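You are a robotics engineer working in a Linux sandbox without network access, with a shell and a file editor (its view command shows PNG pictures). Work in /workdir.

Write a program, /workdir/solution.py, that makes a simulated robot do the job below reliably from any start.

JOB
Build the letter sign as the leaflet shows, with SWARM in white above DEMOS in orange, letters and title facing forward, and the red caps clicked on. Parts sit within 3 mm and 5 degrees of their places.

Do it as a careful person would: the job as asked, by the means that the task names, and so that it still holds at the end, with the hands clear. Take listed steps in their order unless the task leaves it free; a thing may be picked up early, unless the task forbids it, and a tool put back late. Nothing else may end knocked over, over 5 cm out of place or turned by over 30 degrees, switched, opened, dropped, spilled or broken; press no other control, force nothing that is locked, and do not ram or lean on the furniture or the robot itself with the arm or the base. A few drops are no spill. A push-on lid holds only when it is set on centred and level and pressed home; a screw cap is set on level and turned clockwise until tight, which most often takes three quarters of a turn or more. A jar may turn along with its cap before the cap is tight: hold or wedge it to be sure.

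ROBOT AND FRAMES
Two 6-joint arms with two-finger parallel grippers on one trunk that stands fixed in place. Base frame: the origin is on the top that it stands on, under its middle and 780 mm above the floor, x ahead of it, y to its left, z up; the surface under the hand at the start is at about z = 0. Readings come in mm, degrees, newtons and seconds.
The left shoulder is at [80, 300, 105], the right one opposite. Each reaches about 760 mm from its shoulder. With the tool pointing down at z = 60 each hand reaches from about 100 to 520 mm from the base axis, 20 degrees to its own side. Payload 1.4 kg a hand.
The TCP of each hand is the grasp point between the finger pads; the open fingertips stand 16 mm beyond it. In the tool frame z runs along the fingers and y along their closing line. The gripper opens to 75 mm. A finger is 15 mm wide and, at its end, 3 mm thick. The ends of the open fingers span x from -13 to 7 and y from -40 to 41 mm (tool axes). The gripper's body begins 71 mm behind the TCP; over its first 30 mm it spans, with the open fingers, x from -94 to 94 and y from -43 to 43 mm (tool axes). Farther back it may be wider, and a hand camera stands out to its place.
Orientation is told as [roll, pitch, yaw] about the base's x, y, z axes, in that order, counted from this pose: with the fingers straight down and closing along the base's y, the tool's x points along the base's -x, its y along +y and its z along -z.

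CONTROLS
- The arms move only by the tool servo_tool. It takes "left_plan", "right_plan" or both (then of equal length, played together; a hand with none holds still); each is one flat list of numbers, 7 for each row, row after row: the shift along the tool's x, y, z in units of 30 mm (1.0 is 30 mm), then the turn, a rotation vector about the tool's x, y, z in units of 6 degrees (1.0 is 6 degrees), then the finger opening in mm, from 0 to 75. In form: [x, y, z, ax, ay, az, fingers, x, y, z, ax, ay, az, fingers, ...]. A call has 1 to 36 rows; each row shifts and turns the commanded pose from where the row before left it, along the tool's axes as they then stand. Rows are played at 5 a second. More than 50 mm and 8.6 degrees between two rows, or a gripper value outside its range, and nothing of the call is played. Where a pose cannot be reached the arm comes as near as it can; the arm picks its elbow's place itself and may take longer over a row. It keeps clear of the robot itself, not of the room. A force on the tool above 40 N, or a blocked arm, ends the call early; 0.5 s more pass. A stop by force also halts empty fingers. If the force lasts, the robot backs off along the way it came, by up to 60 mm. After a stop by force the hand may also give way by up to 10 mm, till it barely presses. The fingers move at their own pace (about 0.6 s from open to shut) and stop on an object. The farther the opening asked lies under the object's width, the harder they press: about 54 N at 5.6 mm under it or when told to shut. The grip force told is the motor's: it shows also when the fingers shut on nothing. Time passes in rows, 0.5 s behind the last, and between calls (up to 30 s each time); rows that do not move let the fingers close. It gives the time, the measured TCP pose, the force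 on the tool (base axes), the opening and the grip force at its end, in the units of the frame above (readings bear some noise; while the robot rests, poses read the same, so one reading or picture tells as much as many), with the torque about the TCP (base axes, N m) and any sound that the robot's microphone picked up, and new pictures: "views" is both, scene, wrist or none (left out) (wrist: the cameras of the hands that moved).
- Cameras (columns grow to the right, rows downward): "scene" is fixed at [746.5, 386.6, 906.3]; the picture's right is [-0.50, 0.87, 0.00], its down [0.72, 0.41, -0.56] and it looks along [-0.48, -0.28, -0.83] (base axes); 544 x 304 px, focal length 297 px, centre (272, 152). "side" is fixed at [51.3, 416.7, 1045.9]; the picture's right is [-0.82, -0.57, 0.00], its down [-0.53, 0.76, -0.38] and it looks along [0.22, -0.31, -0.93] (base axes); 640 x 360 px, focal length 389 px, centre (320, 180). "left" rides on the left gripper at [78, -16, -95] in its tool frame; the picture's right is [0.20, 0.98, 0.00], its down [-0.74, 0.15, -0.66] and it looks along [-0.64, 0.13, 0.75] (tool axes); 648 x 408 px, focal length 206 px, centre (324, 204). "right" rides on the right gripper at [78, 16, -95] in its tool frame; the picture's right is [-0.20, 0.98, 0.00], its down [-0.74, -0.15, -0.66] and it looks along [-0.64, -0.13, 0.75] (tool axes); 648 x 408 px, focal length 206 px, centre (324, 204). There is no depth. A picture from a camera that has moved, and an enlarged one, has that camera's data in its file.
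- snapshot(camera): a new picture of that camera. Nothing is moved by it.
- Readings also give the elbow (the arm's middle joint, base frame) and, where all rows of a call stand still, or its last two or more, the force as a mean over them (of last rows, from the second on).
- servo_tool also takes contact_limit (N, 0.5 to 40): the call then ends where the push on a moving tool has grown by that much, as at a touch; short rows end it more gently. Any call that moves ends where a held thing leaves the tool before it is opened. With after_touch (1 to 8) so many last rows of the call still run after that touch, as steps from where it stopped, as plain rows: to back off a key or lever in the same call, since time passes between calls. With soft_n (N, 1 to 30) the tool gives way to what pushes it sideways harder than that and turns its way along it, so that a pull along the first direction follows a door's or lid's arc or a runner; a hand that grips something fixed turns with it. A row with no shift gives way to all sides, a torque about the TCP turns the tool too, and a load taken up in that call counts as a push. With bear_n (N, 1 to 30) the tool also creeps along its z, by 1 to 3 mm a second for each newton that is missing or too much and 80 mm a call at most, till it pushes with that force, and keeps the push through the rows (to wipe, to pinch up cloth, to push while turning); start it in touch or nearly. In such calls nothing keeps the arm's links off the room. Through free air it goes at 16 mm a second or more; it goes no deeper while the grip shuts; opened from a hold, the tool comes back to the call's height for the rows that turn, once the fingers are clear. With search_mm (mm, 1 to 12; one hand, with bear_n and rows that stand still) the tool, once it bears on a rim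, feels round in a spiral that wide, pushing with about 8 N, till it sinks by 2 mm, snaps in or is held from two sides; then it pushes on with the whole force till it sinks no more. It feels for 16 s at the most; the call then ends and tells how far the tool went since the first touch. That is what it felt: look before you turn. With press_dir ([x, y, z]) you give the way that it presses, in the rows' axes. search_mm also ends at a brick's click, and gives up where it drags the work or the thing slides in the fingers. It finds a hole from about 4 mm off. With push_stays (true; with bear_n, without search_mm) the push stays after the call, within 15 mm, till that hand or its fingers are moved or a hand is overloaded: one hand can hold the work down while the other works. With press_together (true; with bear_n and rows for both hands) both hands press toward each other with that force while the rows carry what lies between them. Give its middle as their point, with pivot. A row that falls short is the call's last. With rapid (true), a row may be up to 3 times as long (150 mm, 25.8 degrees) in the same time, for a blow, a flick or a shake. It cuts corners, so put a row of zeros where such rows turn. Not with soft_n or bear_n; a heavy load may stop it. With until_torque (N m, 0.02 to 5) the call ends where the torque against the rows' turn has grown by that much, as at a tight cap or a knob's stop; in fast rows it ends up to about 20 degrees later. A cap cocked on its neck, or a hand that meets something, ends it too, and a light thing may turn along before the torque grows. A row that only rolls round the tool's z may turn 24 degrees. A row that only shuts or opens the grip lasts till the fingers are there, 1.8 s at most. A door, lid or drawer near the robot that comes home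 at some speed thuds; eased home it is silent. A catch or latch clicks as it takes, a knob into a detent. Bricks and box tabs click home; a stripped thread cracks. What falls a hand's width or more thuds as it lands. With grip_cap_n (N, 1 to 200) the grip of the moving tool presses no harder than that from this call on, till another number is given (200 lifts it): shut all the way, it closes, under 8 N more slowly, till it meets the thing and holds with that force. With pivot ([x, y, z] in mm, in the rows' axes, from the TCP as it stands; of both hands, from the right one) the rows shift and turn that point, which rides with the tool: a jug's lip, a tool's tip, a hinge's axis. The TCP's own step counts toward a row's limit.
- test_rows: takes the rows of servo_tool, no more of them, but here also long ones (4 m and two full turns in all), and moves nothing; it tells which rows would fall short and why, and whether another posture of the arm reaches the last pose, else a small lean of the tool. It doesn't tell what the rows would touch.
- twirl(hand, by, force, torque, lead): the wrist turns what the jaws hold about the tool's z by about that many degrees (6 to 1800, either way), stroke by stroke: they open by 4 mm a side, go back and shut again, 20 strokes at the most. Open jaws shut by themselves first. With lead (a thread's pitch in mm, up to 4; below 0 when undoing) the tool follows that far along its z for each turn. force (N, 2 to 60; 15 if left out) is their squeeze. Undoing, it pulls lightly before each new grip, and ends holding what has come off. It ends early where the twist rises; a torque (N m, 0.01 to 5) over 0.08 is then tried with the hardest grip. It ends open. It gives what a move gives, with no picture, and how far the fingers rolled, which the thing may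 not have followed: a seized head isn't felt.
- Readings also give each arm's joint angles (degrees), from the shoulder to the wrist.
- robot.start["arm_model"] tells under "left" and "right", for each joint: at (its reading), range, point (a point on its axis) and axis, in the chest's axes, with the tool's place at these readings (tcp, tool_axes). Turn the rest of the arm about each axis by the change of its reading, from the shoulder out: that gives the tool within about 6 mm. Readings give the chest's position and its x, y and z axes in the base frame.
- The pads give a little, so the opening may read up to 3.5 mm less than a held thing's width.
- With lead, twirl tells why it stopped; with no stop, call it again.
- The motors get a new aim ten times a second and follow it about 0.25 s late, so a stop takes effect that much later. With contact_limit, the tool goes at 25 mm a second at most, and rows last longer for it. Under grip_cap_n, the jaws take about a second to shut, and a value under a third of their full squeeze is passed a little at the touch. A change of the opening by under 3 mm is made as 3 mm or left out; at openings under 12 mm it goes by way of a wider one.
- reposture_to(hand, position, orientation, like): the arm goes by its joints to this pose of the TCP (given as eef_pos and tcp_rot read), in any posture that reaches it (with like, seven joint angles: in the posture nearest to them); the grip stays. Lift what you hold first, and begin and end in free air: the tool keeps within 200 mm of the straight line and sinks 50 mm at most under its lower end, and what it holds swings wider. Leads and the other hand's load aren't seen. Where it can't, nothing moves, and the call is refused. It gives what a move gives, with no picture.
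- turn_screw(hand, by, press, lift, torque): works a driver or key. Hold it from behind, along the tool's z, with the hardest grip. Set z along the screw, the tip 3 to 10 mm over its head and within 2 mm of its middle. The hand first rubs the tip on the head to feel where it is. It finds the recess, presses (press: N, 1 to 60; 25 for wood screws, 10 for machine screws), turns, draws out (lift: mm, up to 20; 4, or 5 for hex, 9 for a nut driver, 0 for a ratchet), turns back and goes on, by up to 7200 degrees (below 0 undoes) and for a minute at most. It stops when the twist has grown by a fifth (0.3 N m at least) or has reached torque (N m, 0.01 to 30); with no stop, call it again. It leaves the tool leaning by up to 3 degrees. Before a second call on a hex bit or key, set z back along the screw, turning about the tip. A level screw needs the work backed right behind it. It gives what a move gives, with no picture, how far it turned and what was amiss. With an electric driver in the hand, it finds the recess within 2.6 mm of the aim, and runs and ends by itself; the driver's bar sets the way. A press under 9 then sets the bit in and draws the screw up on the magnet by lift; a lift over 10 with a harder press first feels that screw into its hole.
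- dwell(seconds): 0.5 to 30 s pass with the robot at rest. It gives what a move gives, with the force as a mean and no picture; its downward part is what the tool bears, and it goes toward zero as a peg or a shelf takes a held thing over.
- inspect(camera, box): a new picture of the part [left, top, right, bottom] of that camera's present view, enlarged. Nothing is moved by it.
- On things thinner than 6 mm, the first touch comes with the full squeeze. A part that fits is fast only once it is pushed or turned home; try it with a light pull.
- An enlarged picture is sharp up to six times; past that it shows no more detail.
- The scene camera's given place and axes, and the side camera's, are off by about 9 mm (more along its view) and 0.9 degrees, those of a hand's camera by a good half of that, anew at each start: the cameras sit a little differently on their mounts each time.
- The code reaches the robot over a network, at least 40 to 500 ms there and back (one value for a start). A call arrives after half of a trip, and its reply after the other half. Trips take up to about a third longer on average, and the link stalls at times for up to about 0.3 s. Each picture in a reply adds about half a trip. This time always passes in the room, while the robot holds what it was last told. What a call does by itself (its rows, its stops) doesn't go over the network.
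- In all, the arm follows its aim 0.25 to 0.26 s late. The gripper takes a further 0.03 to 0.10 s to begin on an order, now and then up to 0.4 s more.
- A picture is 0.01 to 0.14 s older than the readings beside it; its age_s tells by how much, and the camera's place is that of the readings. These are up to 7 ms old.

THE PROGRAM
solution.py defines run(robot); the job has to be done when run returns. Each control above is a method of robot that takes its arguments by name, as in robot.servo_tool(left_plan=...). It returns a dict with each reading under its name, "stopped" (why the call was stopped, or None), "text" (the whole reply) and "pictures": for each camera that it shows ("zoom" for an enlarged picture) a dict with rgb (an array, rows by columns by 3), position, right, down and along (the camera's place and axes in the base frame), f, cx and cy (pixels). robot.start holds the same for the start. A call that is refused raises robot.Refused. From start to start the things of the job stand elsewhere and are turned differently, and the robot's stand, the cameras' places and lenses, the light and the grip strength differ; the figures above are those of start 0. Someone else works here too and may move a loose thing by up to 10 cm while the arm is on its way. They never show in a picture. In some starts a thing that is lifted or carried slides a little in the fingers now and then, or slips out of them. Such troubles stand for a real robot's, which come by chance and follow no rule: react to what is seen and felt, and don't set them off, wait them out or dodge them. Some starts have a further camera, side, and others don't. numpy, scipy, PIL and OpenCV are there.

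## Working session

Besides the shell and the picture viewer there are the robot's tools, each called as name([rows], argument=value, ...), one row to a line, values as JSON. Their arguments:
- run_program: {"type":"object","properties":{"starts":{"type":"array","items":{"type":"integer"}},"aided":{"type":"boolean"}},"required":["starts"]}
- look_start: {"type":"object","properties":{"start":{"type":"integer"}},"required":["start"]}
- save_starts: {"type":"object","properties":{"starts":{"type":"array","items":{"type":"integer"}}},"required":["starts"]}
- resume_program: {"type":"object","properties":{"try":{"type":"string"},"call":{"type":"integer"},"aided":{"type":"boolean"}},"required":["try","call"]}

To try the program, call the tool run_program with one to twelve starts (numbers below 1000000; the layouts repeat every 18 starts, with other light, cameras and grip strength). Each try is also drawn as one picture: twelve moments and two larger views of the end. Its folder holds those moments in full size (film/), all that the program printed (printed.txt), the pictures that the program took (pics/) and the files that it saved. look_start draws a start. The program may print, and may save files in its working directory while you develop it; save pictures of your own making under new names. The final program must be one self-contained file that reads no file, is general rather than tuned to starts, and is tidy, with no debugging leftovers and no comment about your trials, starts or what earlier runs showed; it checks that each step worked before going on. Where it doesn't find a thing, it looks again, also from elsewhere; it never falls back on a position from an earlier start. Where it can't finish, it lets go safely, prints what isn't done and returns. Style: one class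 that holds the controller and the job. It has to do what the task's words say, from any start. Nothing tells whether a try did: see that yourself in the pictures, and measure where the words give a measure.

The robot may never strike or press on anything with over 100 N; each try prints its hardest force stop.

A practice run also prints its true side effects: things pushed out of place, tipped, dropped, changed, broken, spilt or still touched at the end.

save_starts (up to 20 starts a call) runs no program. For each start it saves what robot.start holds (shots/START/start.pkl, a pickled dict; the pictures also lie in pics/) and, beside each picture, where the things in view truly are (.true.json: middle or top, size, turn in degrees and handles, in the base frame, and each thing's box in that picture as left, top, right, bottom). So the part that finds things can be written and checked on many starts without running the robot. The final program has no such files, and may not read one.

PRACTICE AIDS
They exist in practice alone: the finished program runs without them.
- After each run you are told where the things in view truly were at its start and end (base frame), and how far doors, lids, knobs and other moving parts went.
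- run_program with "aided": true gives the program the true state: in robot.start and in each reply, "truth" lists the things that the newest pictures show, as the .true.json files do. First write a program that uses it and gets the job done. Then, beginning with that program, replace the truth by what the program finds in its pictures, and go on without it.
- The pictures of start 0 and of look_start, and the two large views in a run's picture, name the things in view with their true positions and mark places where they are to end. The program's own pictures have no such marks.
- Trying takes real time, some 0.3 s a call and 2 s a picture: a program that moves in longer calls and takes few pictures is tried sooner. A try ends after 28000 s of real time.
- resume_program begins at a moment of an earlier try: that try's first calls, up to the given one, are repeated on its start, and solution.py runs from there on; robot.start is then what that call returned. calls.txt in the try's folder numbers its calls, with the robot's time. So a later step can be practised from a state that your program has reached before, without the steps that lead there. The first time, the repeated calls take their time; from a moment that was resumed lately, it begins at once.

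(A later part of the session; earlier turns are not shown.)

```bash
cd /workdir; ls; ls src dev; wc -l src/*.py; cat src/build.sh; cat src/p1_geometry.py src/p2_shapes.py
```

```text
dev
pics
runs
shots
solution.py
src
start0
v
dev:
a1.py
a2.py
a3.py
c1.pkl
c1.py
c1.txt
c2.pkl
c2.py
c3.py
c4.py
c5.py
common.py
e1.py
e2.py
e3.py
e4.py
e5.py
e6.py
e7.py
f1.py
f2.py
f3.py
f4.pkl
f4.py
g1.py
kin0.py
l1.py
ld.py
lib0.py
mont.py
off.py
par.sh
plot.py
s1.pkl
s1.py
s2.pkl
s2.py
s3.py
s4.py
shapes0.py
shapes1.py
sol.py
t1.py
t2.py
t3.py
t4.py
t5.py
t6.py
t7.py
v1.py
vis0.py

src:
build.sh
p1_geometry.py
p2_shapes.py
p3_vision.py
p4_search.py
p5_state.py
p6_find.py
  165 src/p1_geometry.py
  177 src/p2_shapes.py
  186 src/p3_vision.py
  126 src/p4_search.py
  175 src/p5_state.py
  111 src/p6_find.py
  940 total
#!/bin/bash
cd /workdir/src; cat p[0-9]*.py > /workdir/dev/sol.py
"""Builds the letter sign with two arms, guided by the cameras on their hands.

The hands first survey the table. The parts are recognised by their outlines, and the same pictures
calibrate the arms. Then the parts are moved in the leaflet's order. Each is measured before the grip,
in the hand and over its seat, and checked once it is let go.

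Lengths are in mm, joint angles in degrees, poses are 4 x 4 matrices, and a twist is a small shift and
a small turn (radians) along a frame's own axes. A part's frame has its origin in the middle of its
underside, x in the reading direction, y to the back and z up.
"""
import itertools
from types import SimpleNamespace

import cv2
import numpy as np
from scipy.linalg import block_diag
from scipy.spatial.transform import Rotation

# Records are equal only to themselves, so they can be looked up in lists.
Record = type("Record", (SimpleNamespace,), {"__eq__": object.__eq__, "__ne__": object.__ne__, "__hash__": object.__hash__})
SIDES = ("left", "right")
BOARD_TOP = 6.0
DEGREE = np.pi / 180


# ---------------------------------------------------------------- poses

def shift(x=0.0, y=0.0, z=0.0):
    pose = np.eye(4)
    pose[:3, 3] = x, y, z
    return pose


def turn(axis, degrees):
    """A turn about x (0), y (1) or z (2); an array of angles gives an array of poses."""
    angle = np.radians(degrees)
    pose = np.zeros(np.shape(angle) + (4, 4))
    a, b = (axis + 1) % 3, (axis + 2) % 3
    pose[..., axis, axis] = pose[..., 3, 3] = 1
    pose[..., a, a] = pose[..., b, b] = np.cos(angle)
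    pose[..., b, a] = np.sin(angle)
    pose[..., a, b] = -pose[..., b, a]
    return pose


def inverse(pose):
    return np.linalg.inv(pose)


def carry(pose, points):
    """Points of a frame as seen from outside it."""
    return np.asarray(points, float) @ np.swapaxes(pose[..., :3, :3], -1, -2) + (
        pose[:3, 3] if pose.ndim == 2 else pose[..., None, :3, 3])


def from_twist(twist):
    pose = shift(*twist[:3])
    pose[:3, :3] = cv2.Rodrigues(np.array(twist[3:], float))[0]
    return pose


def to_twist(pose):
    return np.r_[pose[:3, 3], Rotation.from_matrix(pose[:3, :3]).as_rotvec()]


def adjoint(pose):
    """Turns a twist of the frame at this pose into a twist of the outer frame."""
    x, y, z = pose[:3, 3]
    out = np.zeros((6, 6))
    out[:3, :3] = out[3:, 3:] = pose[:3, :3]
    out[:3, 3:] = np.array([[0, -z, y], [z, 0, -x], [-y, x, 0]]) @ pose[:3, :3]
    return out


def spread(pose, across, height, tilt, yaw):
    """The covariance of a frame's twist, from doubts told along the room's axes (mm and degrees)."""
    into = np.kron(np.eye(2), pose[:3, :3].T)
    doubts = np.array([across, across, height, tilt * DEGREE, tilt * DEGREE, yaw * DEGREE])
    return into @ np.diag(doubts ** 2) @ into.T


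def between(start, end, count):
    """Poses on the straight way to end, without start."""
    twist = to_twist(inverse(start) @ end)
    return np.array([start @ from_twist(twist * (i + 1) / count) for i in range(count)])


def yaw_of(pose):
    return np.degrees(np.arctan2(pose[1, 0], pose[0, 0]))


def tilt_of(pose):
    return np.degrees(np.arccos(np.clip(pose[2, 2], -1, 1)))


# ---------------------------------------------------------------- the arms

DOWN = np.diag([-1.0, 1, -1, 1])
SHOULDER = {"left": np.array([60.0, 300, 105]), "right": np.array([60.0, -300, 105])}
JOINT_SIGN = {"left": np.array([-1, 1, 1, 1, 1, 1]), "right": np.array([1, 1, 1, 1, -1, -1])}
JOINT_AXES = (2, 1, 1, 1, 0, 2)
LINKS = (shift(20), shift(z=264), shift(245, 0, 60), shift(z=-74), shift(), shift(-44, 0, -166.3) @ DOWN)
LOWEST = np.array([-148.0, -88, -88, -178, -88, -118])
HIGHEST = np.array([148.0, 118, 85, -2, 88, 118])


def joint_frames(side, joints):
    """The frames of the six joints and of the tool."""
    joints = np.asarray(joints, float)
    frame, frames = shift(*SHOULDER[side]), []
    for i, (axis, link) in enumerate(zip(JOINT_AXES, LINKS)):
        frames.append(frame @ turn(axis, joints[..., i]))
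        frame = frames[-1] @ link
    return frames + [frame]


def forward(side, joints):
    return joint_frames(side, joints)[-1]


def backward(side, tool):
    """The elbow-up joint angles for tool poses; NaN where they are out of reach."""
    wrist = tool[..., :3, 3] + tool[..., :3, :3] @ [-44, 0, -166.3] - SHOULDER[side]
    swing = np.degrees(np.arctan2(wrist[..., 1], wrist[..., 0]))
    hand = turn(2, -swing) @ tool @ DOWN
    pitch = np.arctan2(hand[..., 0, 2], hand[..., 2, 2])
    out = np.hypot(wrist[..., 0], wrist[..., 1]) - 20 + 74 * np.sin(pitch)
    up = wrist[..., 2] + 74 * np.cos(pitch)
    upper, fore = 264, np.hypot(245, 60)
    cosine = (out ** 2 + up ** 2 - upper ** 2 - fore ** 2) / (2 * upper * fore)
    bend = np.arccos(np.where(abs(cosine) < 1, cosine, np.nan))
    lift = np.arctan2(out, up) - np.arctan2(fore * np.sin(bend), upper + fore * np.cos(bend))
    elbow = bend - np.arctan2(245, 60)
    roll = -np.arcsin(np.clip(hand[..., 1, 2], -1, 1))
    twirl = np.arctan2(hand[..., 1, 0], hand[..., 1, 1])
    return np.degrees(np.stack([swing * DEGREE, lift, elbow, pitch - lift - elbow, roll, twirl], -1))


def joint_room(joints):
    """Degrees left to the nearest limit; a nearly stretched elbow counts as one."""
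    room = np.minimum(joints - LOWEST, HIGHEST - joints).min(-1)
    return np.nan_to_num(np.minimum(room, joints[..., 2] + 62), nan=-90)


def tool_jacobian(side, joints):
    """The tool's twist for one radian of each joint."""
    frames = joint_frames(side, joints)
    back = inverse(frames[-1])
    return np.stack([adjoint(back @ frame)[:, 3 + axis] for frame, axis in zip(frames, JOINT_AXES)], 1)


def read_tool(reply, side):
    pose = shift(*reply[side + "_eef_pos"])
    pose[:3, :3] = Rotation.from_euler("xyz", reply[side + "_tcp_rot"], degrees=True).as_matrix()
    return pose @ DOWN


def read_joints(reply, side):
    """The joint angles; the two rounded readings of them are averaged."""
    told = np.array(reply[side + "_joint angles"])[[0, 1, 3, 4, 5, 6]] - [0, 0, 90, 90, 90, 0]
    told = told * JOINT_SIGN[side]
    solved = backward(side, read_tool(reply, side))
    return (told + solved) / 2 if np.abs(told - solved).max() < 0.5 else told



# ---------------------------------------------------------------- the parts

GRAIN = 0.4
CHANCE = np.random.default_rng(0)
ON_EDGE = turn(0, 90)[:3, :3]


def rectangle(width, depth, x=0.0, y=0.0):
    return np.array([[-width, -depth], [width, -depth], [width, depth], [-width, depth]]) / 2 + [x, y]


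def circle(diameter, x=0.0, y=0.0):
    angle = np.arange(24) * np.pi / 12
    return np.c_[np.cos(angle), np.sin(angle)] * diameter / 2 + [x, y]


def mirrored(half):
    return half + [(-x, y) for x, y in half[::-1] if x]


def lattice(*axes):
    return np.stack(np.meshgrid(*axes, indexing="ij"), -1).reshape(-1, len(axes))


def unit(vectors):
    return vectors / (np.linalg.norm(vectors, axis=-1, keepdims=True) + 1e-9)


def prism_edges(outline, low, high, outward):
    """Points on a prism's edges: place, direction, and the normals of the two faces that meet there."""
    sides = np.c_[np.roll(outline, -1, 0) - outline, np.zeros(len(outline))]
    along, up = unit(sides), np.array([0, 0, 1.0])
    normals = np.cross(along, up) * outward * np.sign(np.cross(np.c_[outline, sides[:, 2]], sides)[:, 2].sum())
    rims, corners = [], []
    for i, corner in enumerate(outline):
        length = np.linalg.norm(sides[i])
        count = max(1, round(length / (2 + length / 60)))
        for part, level in itertools.product((np.arange(count) + 0.5) / count, (low, high)):
            rims.append([np.r_[corner, level] + part * sides[i], along[i], normals[i], up])
        count = max(1, round((high - low) / 2))
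        for part in (np.arange(count) + 0.5) / count:
            corners.append([np.r_[corner, low + part * (high - low)], up, normals[i], normals[i - 1]])
    return np.array(rims), np.array(corners)


def solid(filled, cut=(), axes=np.eye(3)):
    """A shape from prisms (outline, low, high) along the last of the axes: its edges and its bulk."""
    prisms = [(np.array(outline, float), low, high, i < len(filled))
              for i, (outline, low, high) in enumerate([*filled, *cut])]
    ends = np.vstack([np.c_[outline, np.full(len(outline), level)] for outline, *levels, _ in prisms for level in levels])
    box = np.array([ends.min(0), ends.max(0)])
    size = np.ceil((box[1] - box[0] + 4) / GRAIN).astype(int)[1::-1]
    floor, roof = np.full(size, 1e3, "f4"), np.full(size, -1e3, "f4")
    for outline, low, high, fills in prisms:
        corners = np.round(((outline - box[0, :2] + 2) / GRAIN - 0.5) * 16).astype("i4")
        area = cv2.fillPoly(np.zeros(size, "u1"), [corners], 1, shift=4) > 0
        if fills:
            floor[area], roof[area] = np.minimum(floor[area], low), np.maximum(roof[area], high)
        else:
            from_above, from_below = area & (high >= roof), area & (low <= floor)
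            roof[from_above], floor[from_below] = low, high
    shape = Record(axes=axes, box=box, floor=cv2.dilate(floor, None) + 0.3, roof=cv2.erode(roof, None) - 0.3)
    rims, corners = map(np.concatenate, zip(*[prism_edges(*prism[:3], 1 if prism[3] else -1) for prism in prisms]))
    (above, above_out), (below, below_out) = [
        [inside(shape, rims[:, 0] + [0, 0, up] + out * rims[:, 2]) for out in (-1.2, 1.2)] for up in (1, -1)]
    roofed, floored = above & above_out, below & below_out
    rims[roofed | (above & ~below), 3] *= -1
    edges = np.concatenate([rims, corners])
    keep = ~inside(shape, edges[:, 0]) & ~np.r_[roofed & floored, np.zeros(len(corners), bool)]
    shape.hollow = np.r_[roofed | floored, np.zeros(len(corners), bool)][keep]
    shape.points, shape.tangents, *shape.normals = np.swapaxes(edges[keep] @ axes.T, 0, 1)
    shape.round = (shape.normals[0] * shape.normals[1]).sum(1) > 0.85
    bulk = lattice(*[np.linspace(low + 2, high - 2, round((high - low) / 5) + 1) for low, high in box.T])
    deep = np.all([inside(shape, bulk + off) for off in lattice([-1, 1], [-1, 1], [0])], 0)
    shape.core = CHANCE.permutation(bulk[deep]) @ axes.T
    shape.middle = axes @ box.mean(0)
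    shape.size = abs(axes @ (box[1] - box[0]))
    shape.radius = np.linalg.norm(shape.size) / 2
    shape.outlooks = np.full((9 ** 3, 40), -1)
    return shape


def inside(shape, points):
    """Whether points, told along the prisms' axes, lie in the shape's bulk."""
    cell = ((points[..., :2] - shape.box[0, :2] + 2) / GRAIN).astype(int)
    at = cell[..., 1].clip(0, shape.floor.shape[0] - 1), cell[..., 0].clip(0, shape.floor.shape[1] - 1)
    return (points[..., 2] > shape.floor[at]) & (points[..., 2] < shape.roof[at])


def hides(shape, points, eye):
    """Whether the shape stands between the eye and each point (both in the shape's frame)."""
    points = points @ shape.axes
    rays = eye @ shape.axes - points + 1e-9
    walls = (shape.box[:, None] - points) / rays
    enter, leave = walls.min(0).max(1).clip(0), walls.max(0).min(1).clip(None, 1)
    hidden = leave > enter
    if not hidden.any():
        return hidden
    steps = enter[hidden, None] + (leave - enter)[hidden, None] * np.linspace(0.08, 1, 20) ** 1.6
    hidden[hidden] = inside(shape, points[hidden, None] + steps[..., None] * rays[hidden, None]).any(1)
    return hidden


def edges_toward(shape, eye):
    """The numbers of the edge points that show from a place in the shape's frame."""
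    rays = unit(eye - shape.points)
    first, second = ((rays * normals).sum(1) for normals in shape.normals)
    lit = np.where(shape.hollow, np.minimum(first, second), np.maximum(first, second)) > 0.03
    chosen = np.flatnonzero(np.where(shape.round, first * second < 0, lit))
    return chosen[~hides(shape, shape.points[chosen], eye)]


GLYPHS = {
    "S": [[(-17.4, 24.3), (-6.1, 25.1), (-4.9, 21.9), (-1.3, 20.5), (4.2, 20.9), (6, 24), (3.6, 26.9), (-8, 30.7),
           (-13.3, 33.6), (-16.3, 40.1), (-15.1, 45.7), (-9.8, 50.6), (-0.6, 52.2), (9, 50.9), (14.6, 46.3),
           (16.4, 40.6), (5.7, 39.9), (4.6, 42.8), (1.1, 44.3), (-4, 43.9), (-5.6, 41.6), (-4.1, 39.2), (8.3, 35),
           (15.4, 30), (17.6, 23.4), (15.6, 17.7), (9.2, 13.1), (0, 11.8), (-8.6, 12.8), (-15, 17.3)]],
    "W": [mirrored([(0, 36), (5.4, 12), (16.5, 12), (24.9, 52), (14.1, 52), (10.5, 30), (5.3, 52)])],
    "A": [mirrored([(6.7, 19), (9.1, 12), (20.9, 12), (6.7, 51.8)]), mirrored([(4.3, 28), (0, 42)])],
    "R": [[(-18.6, 52), (2, 52), (7.9, 51.6), (13, 49.2), (16.1, 45.1), (16.8, 40.3), (15.6, 36), (12.3, 32.2),
           (8.4, 30.5), (18.7, 12), (5, 12), (-4.1, 28.4), (-6.7, 28.4), (-6.7, 12), (-18.6, 12)],
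          [(-6.7, 44.4), (0.6, 44.4), (3.5, 43.4), (5, 40.6), (4, 37.4), (0.6, 35.7), (-6.7, 35.7)]],
    "M": [mirrored([(0, 29.4), (5.3, 51.9), (20.7, 51.9), (20.7, 12), (10.7, 12), (10.7, 40.2), (4.2, 12)])],
    "D": [[(-18, 52), (-0.6, 52), (4.4, 51.5), (9.9, 49.4), (14.4, 45.3), (17.4, 39.3), (18.2, 32), (17.4, 24.8),
           (14.5, 19), (9.8, 14.9), (4.6, 12.6), (-1, 12), (-18, 12)],
          [(-6.3, 43.3), (-2.1, 43.3), (1.6, 42.3), (4.6, 39.2), (6.2, 32.2), (4.8, 25.6), (1.8, 22), (-2.1, 20.9),
           (-6.3, 20.9)]],
    "E": [[(-16.4, 52), (15.7, 52), (15.7, 43.7), (-4.7, 43.7), (-4.7, 36.7), (13.7, 36.7), (13.7, 28.3),
           (-4.7, 28.3), (-4.7, 20.9), (16.4, 20.9), (16.4, 12), (-16.4, 12)]],
    "O": [mirrored([(0, 52.3), (6.8, 51.7), (12.2, 49.5), (16.6, 45.4), (19.4, 39.2), (20.1, 32.3), (19.4, 25.4),
                    (16.7, 19.2), (12.4, 15.1), (7, 12.6), (0, 11.9)]),
          mirrored([(0, 43.5), (3.6, 42.4), (6.8, 39), (8.2, 32.4), (6.9, 25.8), (3.8, 22), (0, 20.9)])],
}
PITCH, PIN_X = 58.0, 161.0
HALF_TURNS = [np.eye(4), turn(2, 180)]


def kind(name, colour, shape, rests, alike, grips):
    """A kind of part. rests: how it can lie, the common ways first; alike: turns that leave it the same;
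    grips: (the axis that the fingers close along, the width there, the middle of the place to hold)."""
    settled = []
    for rest in rests:
        x, y, _ = carry(rest, shape.middle)
        settled.append(shift(-x, -y, -carry(rest, shape.points)[:, 2].min()) @ rest)
    settled[0] = np.eye(4)
    return Record(name=name, colour=colour, shape=shape, rests=settled, alike=alike, grips=grips)


def letter(glyph, colour):
    outer, *holes = GLYPHS[glyph]
    shape = solid([(rectangle(50, 10.5, 0, 6.75), -12, 12), (outer, -10.9, 10.9)],
                  [(hole, -12, 12) for hole in holes], ON_EDGE)
    rests = [np.eye(4), turn(0, -88.6), turn(0, 88.6), turn(1, 98), turn(1, -98)]
    return kind(f"{colour} {glyph}", colour, shape, rests, HALF_TURNS[:1 + (glyph in "AMOW")], [])


BASE = kind("base", "grey", solid(
    [(rectangle(360, 125), 0.5, 16)] + [(circle(8, x, -18), 16, 43) for x in (-PIN_X, PIN_X)],
    [(rectangle(25.2, 25.2, x, 38), 6, 16) for x in (-PIN_X, PIN_X)] + [(rectangle(59.2, 15.2, 0, -50.2), 6, 16)]),
    [np.eye(4)], HALF_TURNS[:1], [])
BOARD = kind("board", "wood", solid([(rectangle(808, 277), 0, BOARD_TOP)]), [np.eye(4)], HALF_TURNS, [])
RAIL = kind("rail", "blue", solid(
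    [(rectangle(350, 38), 0.55, 15.75)],
    [(rectangle(51.2, 25.2, i * PITCH), 8, 16) for i in range(-2, 3)]
    + [(circle(9.2, x), 0, 16) for x in (-PIN_X, PIN_X)]),
    [np.eye(4)], HALF_TURNS, [])
TITLE = kind("title", "grey", solid([(rectangle(58, 14), 1, 28)]),
             [np.eye(4), turn(0, -90), turn(1, 90)], HALF_TURNS[:1], [])
RISER = kind("riser", "grey", solid([(rectangle(24, 24), 1.5, 72), (circle(8), 72, 97)]),
             [np.eye(4), turn(0, 90)], list(turn(2, np.arange(0, 360, 90))), [])
CAP = kind("cap", "red", solid([(circle(18), 0, 18.7)], [(circle(8.5), 0, 13)]),
           [np.eye(4), turn(0, 90), turn(0, 180)], list(turn(2, np.arange(0, 360, 15))), [])
UPPER_WORD = [letter(glyph, "white") for glyph in "SWARM"]
LOWER_WORD = [letter(glyph, "orange") for glyph in "DEMOS"]
KIT = [BASE, TITLE, RISER, RISER, RAIL, RAIL, *[CAP] * 4, *UPPER_WORD, *LOWER_WORD]
```

```bash
cd /workdir; cat src/p3_vision.py src/p4_search.py
```

```text
# ---------------------------------------------------------------- pictures

# A finger's cross-sections: z, x from, x to and thickness. y counts outward from the pad.
FINGER = np.array([(16.2, -6.5, 5.2, 2.7), (-12.3, -30, 6.2, 6.8), (-38, -51, 6.4, 17.2), (-52, -94, 6.4, 24.7),
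                   (-66, -94, 6.4, 24.7)])
# The edges of a finger that its hand's camera always sees, and those that it sees from the pad's side.
FINGER_BACK = [[(5.1, 2.6, 15.6), (6.2, 6.75, -12.5), (6.35, 20.85, -47.3)],
               [(5.1, 2.6, 15.6), (4.4, 0, 15.9)]]
FINGER_FAR = [[(4.4, 0, 15.9), (-6.3, 0.1, 16), (-17.8, 0, 2.1), (-29.9, 0.65, -12), (-51.2, 2, -38)]]
HAND_BEGINS = 0.417


def camera_pose(picture):
    left, _, right = np.linalg.svd(np.c_[picture["right"], picture["down"], picture["along"]])
    pose = shift(*picture["position"])
    pose[:3, :3] = left @ right
    return pose


def open_view(picture, **facts):
    """A picture with its lens. Its pose in the room, its mount on the tool and its mask are set later."""
    return Record(image=cv2.GaussianBlur(picture["rgb"].astype("f4"), (0, 0), 0.7), focus=picture["f"],
                  centre=np.array([picture["cx"], picture["cy"]]) - 0.5, maps=None, **facts)


def pixels(view, points):
    """Where points of the camera's frame show in the picture."""
    return points[..., :2] / np.maximum(points[..., 2:], 1e-3) * view.focus + view.centre


def sample(image, spots):
    flat = np.ascontiguousarray(spots.reshape(-1, spots.shape[-2], 2), "f4")
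    found = cv2.remap(image, flat, None, cv2.INTER_LINEAR, borderMode=cv2.BORDER_REPLICATE)
    return found.reshape(spots.shape[:-1] + image.shape[2:])


def mask_hand(view):
    """Marks the pixels that the two fingers (1 and 2) and the rest of the hand (4) cover."""
    view.mask = np.zeros(view.image.shape[:2], "u1")
    for bit, sign in ((1, 1), (2, -1)):
        layer = np.zeros_like(view.mask)
        for piece in zip(FINGER, FINGER[1:]):
            corners = [(x, sign * (view.opening / 2 + y), z) for z, far, near, thick in piece
                       for x in (far - 0.7, near + 0.7) for y in (-0.5, thick + 1)]
            outline = pixels(view, carry(inverse(view.mount), corners))
            cv2.fillConvexPoly(layer, cv2.convexHull(outline.round().astype("i4")), bit)
        view.mask |= cv2.dilate(layer, None)
    view.mask[max(0, int(view.centre[1] + HAND_BEGINS * view.focus)):] = 4
    view.mask[:3] = view.mask[-3:] = view.mask[:, :3] = view.mask[:, -3:] = 4


def in_sight(view, points, others=()):
    """Whether points of the room show in a view, past the hand and past others, given as (shape, pose)."""
    local = carry(inverse(view.pose), points)
    spot = pixels(view, local).round().clip(0, np.array(view.mask.shape[::-1]) - 1).astype(int)
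    cover = view.mask[spot[:, 1], spot[:, 0]]
    across = carry(view.mount, local)[:, 1]
    shown = (local[:, 2] > 15) & (cover < 4)
    for bit, sign in ((1, 1), (2, -1)):
        before_pad = np.maximum(sign * across - 1.5, sign * view.mount[1, 3] + 1) < view.opening / 2
        shown &= before_pad | (cover & bit == 0)
    if others and shown.any():
        eye, middle = view.pose[:3, 3], points[shown].mean(0)
        toward = np.array([pose[:3, :3] @ shape.middle + pose[:3, 3] for shape, pose in others]) - eye
        ray = middle - eye
        apart = np.linalg.norm(toward - (toward @ ray / (ray @ ray)).clip(0, 1)[:, None] * ray, axis=1)
        apart -= np.linalg.norm(points[shown] - middle, axis=1).max()
        for (shape, pose), distance in zip(others, apart):
            if distance < shape.radius:
                back = inverse(pose)
                shown[shown] = ~hides(shape, carry(back, points[shown]), carry(back, eye))
    return shown


def trace(view, points, tangents, reach):
    """Seeks edges across a model's edges (camera frame). Gives the normals, and the three best finds
    of each point: their distances along its normal from the picture's corner, and their strengths."""
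    spots = pixels(view, points)
    along = unit(pixels(view, points + tangents / 2) - spots)
    normals = along[:, ::-1] * [-1, 1]
    steps = np.arange(-reach - 2, reach + 3)
    strips = sample(view.image, spots[None, :, None] + normals[:, None] * steps[:, None]
                    + np.multiply.outer([-1.5, 0, 1.5], along)[:, :, None])
    profile = strips.mean(0)
    slope = np.linalg.norm(profile[:, 2:] - profile[:, :-2], axis=2) / 2
    sideways = np.linalg.norm(strips[0] - strips[2], axis=2)[:, 2:-2] / 3
    level = (profile[:, 4:] + profile[:, :-4]).max(2) / 2 + 25
    before, here, after = slope[:, :-2], slope[:, 1:-1], slope[:, 2:]
    strength = np.where((here >= before) & (here > after), (here - 1.5 * sideways).clip(0) / level, 0)
    offset = steps[2:-2] + (before - after) / np.minimum(before - 2 * here + after, -1e-6) / 2
    best = np.argsort(-strength, 1)[:, :3]
    found = (spots * normals).sum(1)[:, None] + np.take_along_axis(offset, best, 1)
    return normals, found, np.take_along_axis(strength, best, 1)


def misfit(view, pose, points, normals, found):
    """How far the finds lie from a frame's points (pixels), and how its twist moves these."""
    local = carry(inverse(view.pose) @ pose, points)
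    slope = np.c_[normals, -(local[:, :2] * normals).sum(1) / local[:, 2]] * view.focus / local[:, 2:]
    slope = slope @ view.pose[:3, :3].T @ pose[:3, :3]
    return found - (pixels(view, local) * normals).sum(1)[:, None], np.c_[slope, np.cross(points, slope)]


def fit(sights, pose, doubt):
    """Fits a frame's pose to edges. sights: (view, points, tangents); doubt: the covariance of its twist.
    Gives the pose, what the pictures tell of the twist (information, pull) and how well they bear it out."""
    prior, twist, width = inverse(doubt), np.zeros(6), None
    root = np.linalg.cholesky(doubt)
    while True:
        traces = []
        for view, points, tangents in sights:
            local = inverse(view.pose) @ pose @ from_twist(twist)
            scale = view.focus / carry(local, points)[:, 2]
            if width is None:
                ahead = unit(np.cross(tangents, carry(inverse(local), np.zeros(3)) - points))
                wobble = np.linalg.norm(np.c_[ahead, np.cross(points, ahead)] @ root, axis=1)
                reach = 2.5 * np.percentile(wobble * scale, 80)
            else:
                reach = 2 * width * np.median(scale)
            finds = trace(view, carry(local, points), tangents @ local[:3, :3].T, int(min(reach, 45)) + 2)
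            traces.append((view, points, scale, *finds))
        scale, strength = (np.concatenate([entry[i] for entry in traces]) for i in (2, 5))
        clear = strength ** 2 / (strength ** 2 + 0.03 ** 2)
        trust = clear * np.sqrt(strength.clip(0, 0.3) / 0.3 + 0.05)
        first = width is None
        width = np.median(wobble) * 0.6 if first else width / 2.5
        blur = np.hypot(0.55, scale * max(width, 0.25))[:, None]
        for step in range(2):
            now = pose @ from_twist(twist)
            gaps, slopes = map(np.concatenate, zip(*[misfit(view, now, points, normals, found)
                                                     for view, points, _, normals, found, _ in traces]))
            if first and step == 0 and np.median(blur) > 1.2:
                draws = np.vstack([np.zeros(6), CHANCE.normal(size=(300, 6))]) @ root.T
                few = slice(None, None, len(gaps) // 150 + 1)
                left = (gaps[few] - (draws @ slopes[few].T)[..., None]) / blur[few]
                twist = draws[(trust[few] / (1 + left ** 2)).max(2).sum(1).argmax()]
                gaps = gaps - (slopes @ twist)[:, None]
            near = np.exp(-0.5 * (gaps / blur) ** 2)
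            pick = np.arange(len(gaps)), (trust * near).argmax(1)
            weight = (trust * near)[pick] / blur[:, 0] ** 2 * scale.clip(0, 1) / 2
            information = slopes.T @ (slopes * weight[:, None])
            pull = slopes.T @ (weight * gaps[pick]) + information @ twist
            twist = np.linalg.solve(information + prior, pull)
        if width <= 0.25 and not first:
            ends = np.cumsum([len(points) for _, points, _ in sights])[:-1]
            return Record(pose=pose @ from_twist(twist), twist=twist, information=information, pull=pull,
                          support=np.split((clear * near)[pick], ends))


def sight(view, shape, pose, others=(), most=400):
    """The edge points of a part that a view shows, or None if they are too few."""
    chosen = edges_toward(shape, carry(inverse(pose), view.pose[:3, 3]))
    chosen = chosen[in_sight(view, carry(pose, shape.points[chosen]), others)]
    if len(chosen) < 12:
        return None
    chosen = chosen[np.linspace(0, len(chosen) - 1, min(most, len(chosen))).astype(int)]
    return view, shape.points[chosen], shape.tangents[chosen]


def find_mount(views):
    """The camera's true pose on the tool, from the outlines of the open fingers in its views."""
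    told = views[0].mount
    blend = Record(**vars(views[0]))
    blend.image = sum(np.sqrt(view.image * 255) for view in views) / len(views)
    points, tangents = [], []
    for sign, line in itertools.product((1, -1), FINGER_BACK + FINGER_FAR):
        line = (np.array(line) + [0, blend.opening / 2, 0]) * [1, sign, 1]
        for start, end in zip(line, line[1:]):
            count = int(np.linalg.norm(end - start) / 1.2) + 1
            points += [start + (end - start) * (i + 0.5) / count for i in range(count)]
            tangents += [unit(end - start)] * count
    points, tangents = carry(inverse(told), points), np.array(tangents) @ told[:3, :3]
    keep = points[:, 1] < HAND_BEGINS * points[:, 2]
    points, tangents = points[keep], tangents[keep]
    normals = unit(pixels(blend, points + tangents) - pixels(blend, points))[:, ::-1] * [-1, 1]
    shifts = lattice(np.arange(-12, 13), np.arange(-12, 13), np.arange(-24, 25, 2))
    spots = pixels(blend, points[::2] + shifts[:, None])
    grey = blend.image.sum(2)
    step = abs(sample(grey, spots + normals[::2]) - sample(grey, spots - normals[::2]))
    best = shift(*shifts[step.clip(0, 60).mean(1).argmax()])
    blend.pose = np.eye(4)
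    for size in (2, 1):
        best = fit([(blend, points, tangents)], best, np.diag(np.r_[[size] * 3, [0.6 * DEGREE] * 3] ** 2)).pose
    return told @ inverse(best)


# ---------------------------------------------------------------- colours and searching

def ramp(value, low, high):
    return np.clip((value - low) / (high - low), 0, 1)


def likeness(rgb, colour):
    """How well picture values suit a colour, from 0 to 1."""
    red, green, blue = np.moveaxis(np.log(rgb + 10), -1, 0)
    warm, rosy = red - blue, red - green
    vivid = ramp(rosy - 0.22 * warm, 0.08, 0.2) * ramp(warm, 0.2, 0.5)
    if colour == "blue":
        return ramp(warm, -0.2, -0.45)
    if colour == "red":
        return vivid * ramp(rosy - 0.66 * warm, -0.08, 0.08)
    if colour == "orange":
        return vivid * ramp(rosy - 0.7 * warm, 0.1, -0.1)
    if colour == "wood":
        return ramp(warm, 0.08, 0.2) * ramp(red, np.log(70), np.log(130)) * (1 - vivid)
    plain = (1 - vivid) * ramp(warm, -0.7, -0.4)
    if colour == "white":
        return plain * ramp(blue, np.log(70), np.log(170))
    return plain * ramp(warm, 0.3, 0.12) * ramp(blue, np.log(240), np.log(170))


def white_balance(views):
    """The gains that make the table's cloth grey."""
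    values = np.log(np.concatenate([view.image[view.mask == 0][::20] for view in views]) + 10)
    tints = values - values[:, 1:2]
    dull = (values[:, 1] > np.log(50)) & (abs(tints).max(1) < 0.3)
    warm = tints[dull, 0] - tints[dull, 2]
    return np.exp(-np.median(tints[dull][warm < np.percentile(warm, 70)], 0)).astype("f4")


def ground_grid(step):
    return lattice(np.arange(100, 520, step), np.arange(-500, 700, step), [0.0]).reshape(len(range(100, 520, step)), -1, 3)


def ground_map(view, points, colour):
    """A view's colour on a level grid, and how much it counts there."""
    local = carry(inverse(view.pose), points)
    spots = pixels(view, local)
    weight = (sample(view.mask, spots) == 0) * ramp(local[..., 2], 20, 40)
    distance = np.linalg.norm(local, axis=-1)
    weight *= ramp((view.pose[2, 3] - points[..., 2]) / distance, 0.3, 0.8) * (250 / distance).clip(0, 1)
    return likeness(sample(view.image, spots), colour), weight.astype("f4")


def mean_map(views, points, colour):
    values, weights = np.swapaxes([ground_map(view, points, colour) for view in views], 0, 1)
    return (values * weights).sum(0) / (weights.sum(0) + 0.05)


COLOURS = ("blue", "red", "orange", "white", "grey", "wood")
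TILE = 30.0
TILE_PLACES = lattice(*[np.arange(-12.5, 15, 5)] * 2, [0.0])


def evidence(view):
    """Half-size maps for and against an edge in each of eight directions, and for and against each colour."""
    if view.maps is None:
        across, down = (cv2.Sobel(view.image, -1, *order, scale=1 / 8) for order in ((1, 0), (0, 1)))
        level = cv2.blur(view.image.max(2), (5, 5)) + 25
        double = (across ** 2 - down ** 2).sum(2), 2 * (across * down).sum(2)
        power = np.hypot(*double) + 1e-6
        strength = power / (power + (0.04 * level) ** 2)
        edges = np.array([cv2.dilate(strength * ramp((double[0] * np.cos(angle) + double[1] * np.sin(angle)) / power,
                                                     0.55, 0.9), np.ones((5, 5))) for angle in np.arange(8, dtype="f4") * np.pi / 4])
        edges = np.array([cv2.blur(edge, (3, 3))[::2, ::2] for edge in edges])
        colours = np.array([likeness(view.image[::2, ::2], colour) for colour in COLOURS])
        maps = np.concatenate([edges - 0.4 * edges.mean(0) - 0.25, colours - 0.5]) * (view.mask[::2, ::2] == 0)
        view.maps = (maps * 100).astype("i1")
    return view.maps


def outlooks(shape, eyes):
    """For each eye, a fixed number of the shape's edge points that show from about its direction."""
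    cells = (unit(eyes - shape.middle) * 4).round()
    keys = ((cells + 4) @ [81, 9, 1]).astype(int)
    for i in np.flatnonzero(shape.outlooks[keys, 0] < 0):
        if shape.outlooks[keys[i], 0] < 0:
            chosen = edges_toward(shape, shape.middle + unit(cells[i] + 0.1) * (250 + shape.radius))
            shape.outlooks[keys[i]] = CHANCE.choice(chosen, 40, replace=len(chosen) < 40)
    return shape.outlooks[keys]


def votes(view, kind, poses):
    """What a view says for each of these poses, shifted to each place of a tile."""
    shape, maps = kind.shape, evidence(view)
    local = inverse(view.pose) @ poses
    chosen = outlooks(shape, inverse(local)[:, :3, 3])
    points = carry(local, shape.points[chosen])
    along = pixels(view, carry(local, shape.points[chosen] + shape.tangents[chosen])) - pixels(view, points)
    layers = np.round(np.arctan2(along[..., 0], -along[..., 1]) * 8 / np.pi).astype("i4") % 8
    core = carry(local, shape.core[:12])
    layers = np.c_[layers, np.full(core.shape[:2], 8 + COLOURS.index(kind.colour), "i4")]
    points, places = np.concatenate([points, core], 1).astype("f4"), (TILE_PLACES @ view.pose[:3, :3]).astype("f4")
    x, y, z = (points[:, None, :, i] + places[:, i, None] for i in range(3))
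    scale = np.float32(view.focus / 2) / np.maximum(z, 1)
    column = (x * scale + np.float32(view.centre[0] / 2 + 0.5)).clip(0, maps.shape[2] - 1).astype("i4")
    row = (y * scale + np.float32(view.centre[1] / 2 + 0.5)).clip(0, maps.shape[1] - 1).astype("i4")
    return maps.take((layers[:, None] * maps.shape[1] + row) * maps.shape[2] + column).mean(2, "f4") / 100


def best_views(views, points, count, others=()):
    """The views that show these points most fully and largest, each with its worth."""
    worth = [in_sight(view, points, others).mean() ** 2
             * min(1.2, view.focus / np.linalg.norm(points.mean(0) - view.pose[:3, 3])) for view in views]
    return [(views[i], worth[i]) for i in np.argsort(worth)[::-1][:count] if worth[i] > 0.3 * max(max(worth), 0.1)]


def judge(views, kind, pose, doubt, others):
    """Fits a part to the views that show it best. The score, up to 1, tells how well edges and colour agree."""
    core = kind.shape.core[:30]
    views = [view for view, _ in best_views(views, carry(pose, core), 5, others)]
    sights = [seen for seen in (sight(view, kind.shape, pose, others, 160) for view in views) if seen]
    if not sights:
        return Record(kind=kind, pose=pose, score=0, views=0)
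    found = fit(sights, pose, doubt)
    core = carry(found.pose, core)
    colour = np.concatenate([likeness(sample(view.image, pixels(view, carry(inverse(view.pose), core))), kind.colour)
                             [in_sight(view, core, others)] for view in views] + [[0]])
    score = np.concatenate(found.support).mean() * (0.4 + 0.6 * ramp(colour.mean(), 0.1, 0.6))
    return Record(kind=kind, pose=found.pose, score=score, views=len(sights))
```

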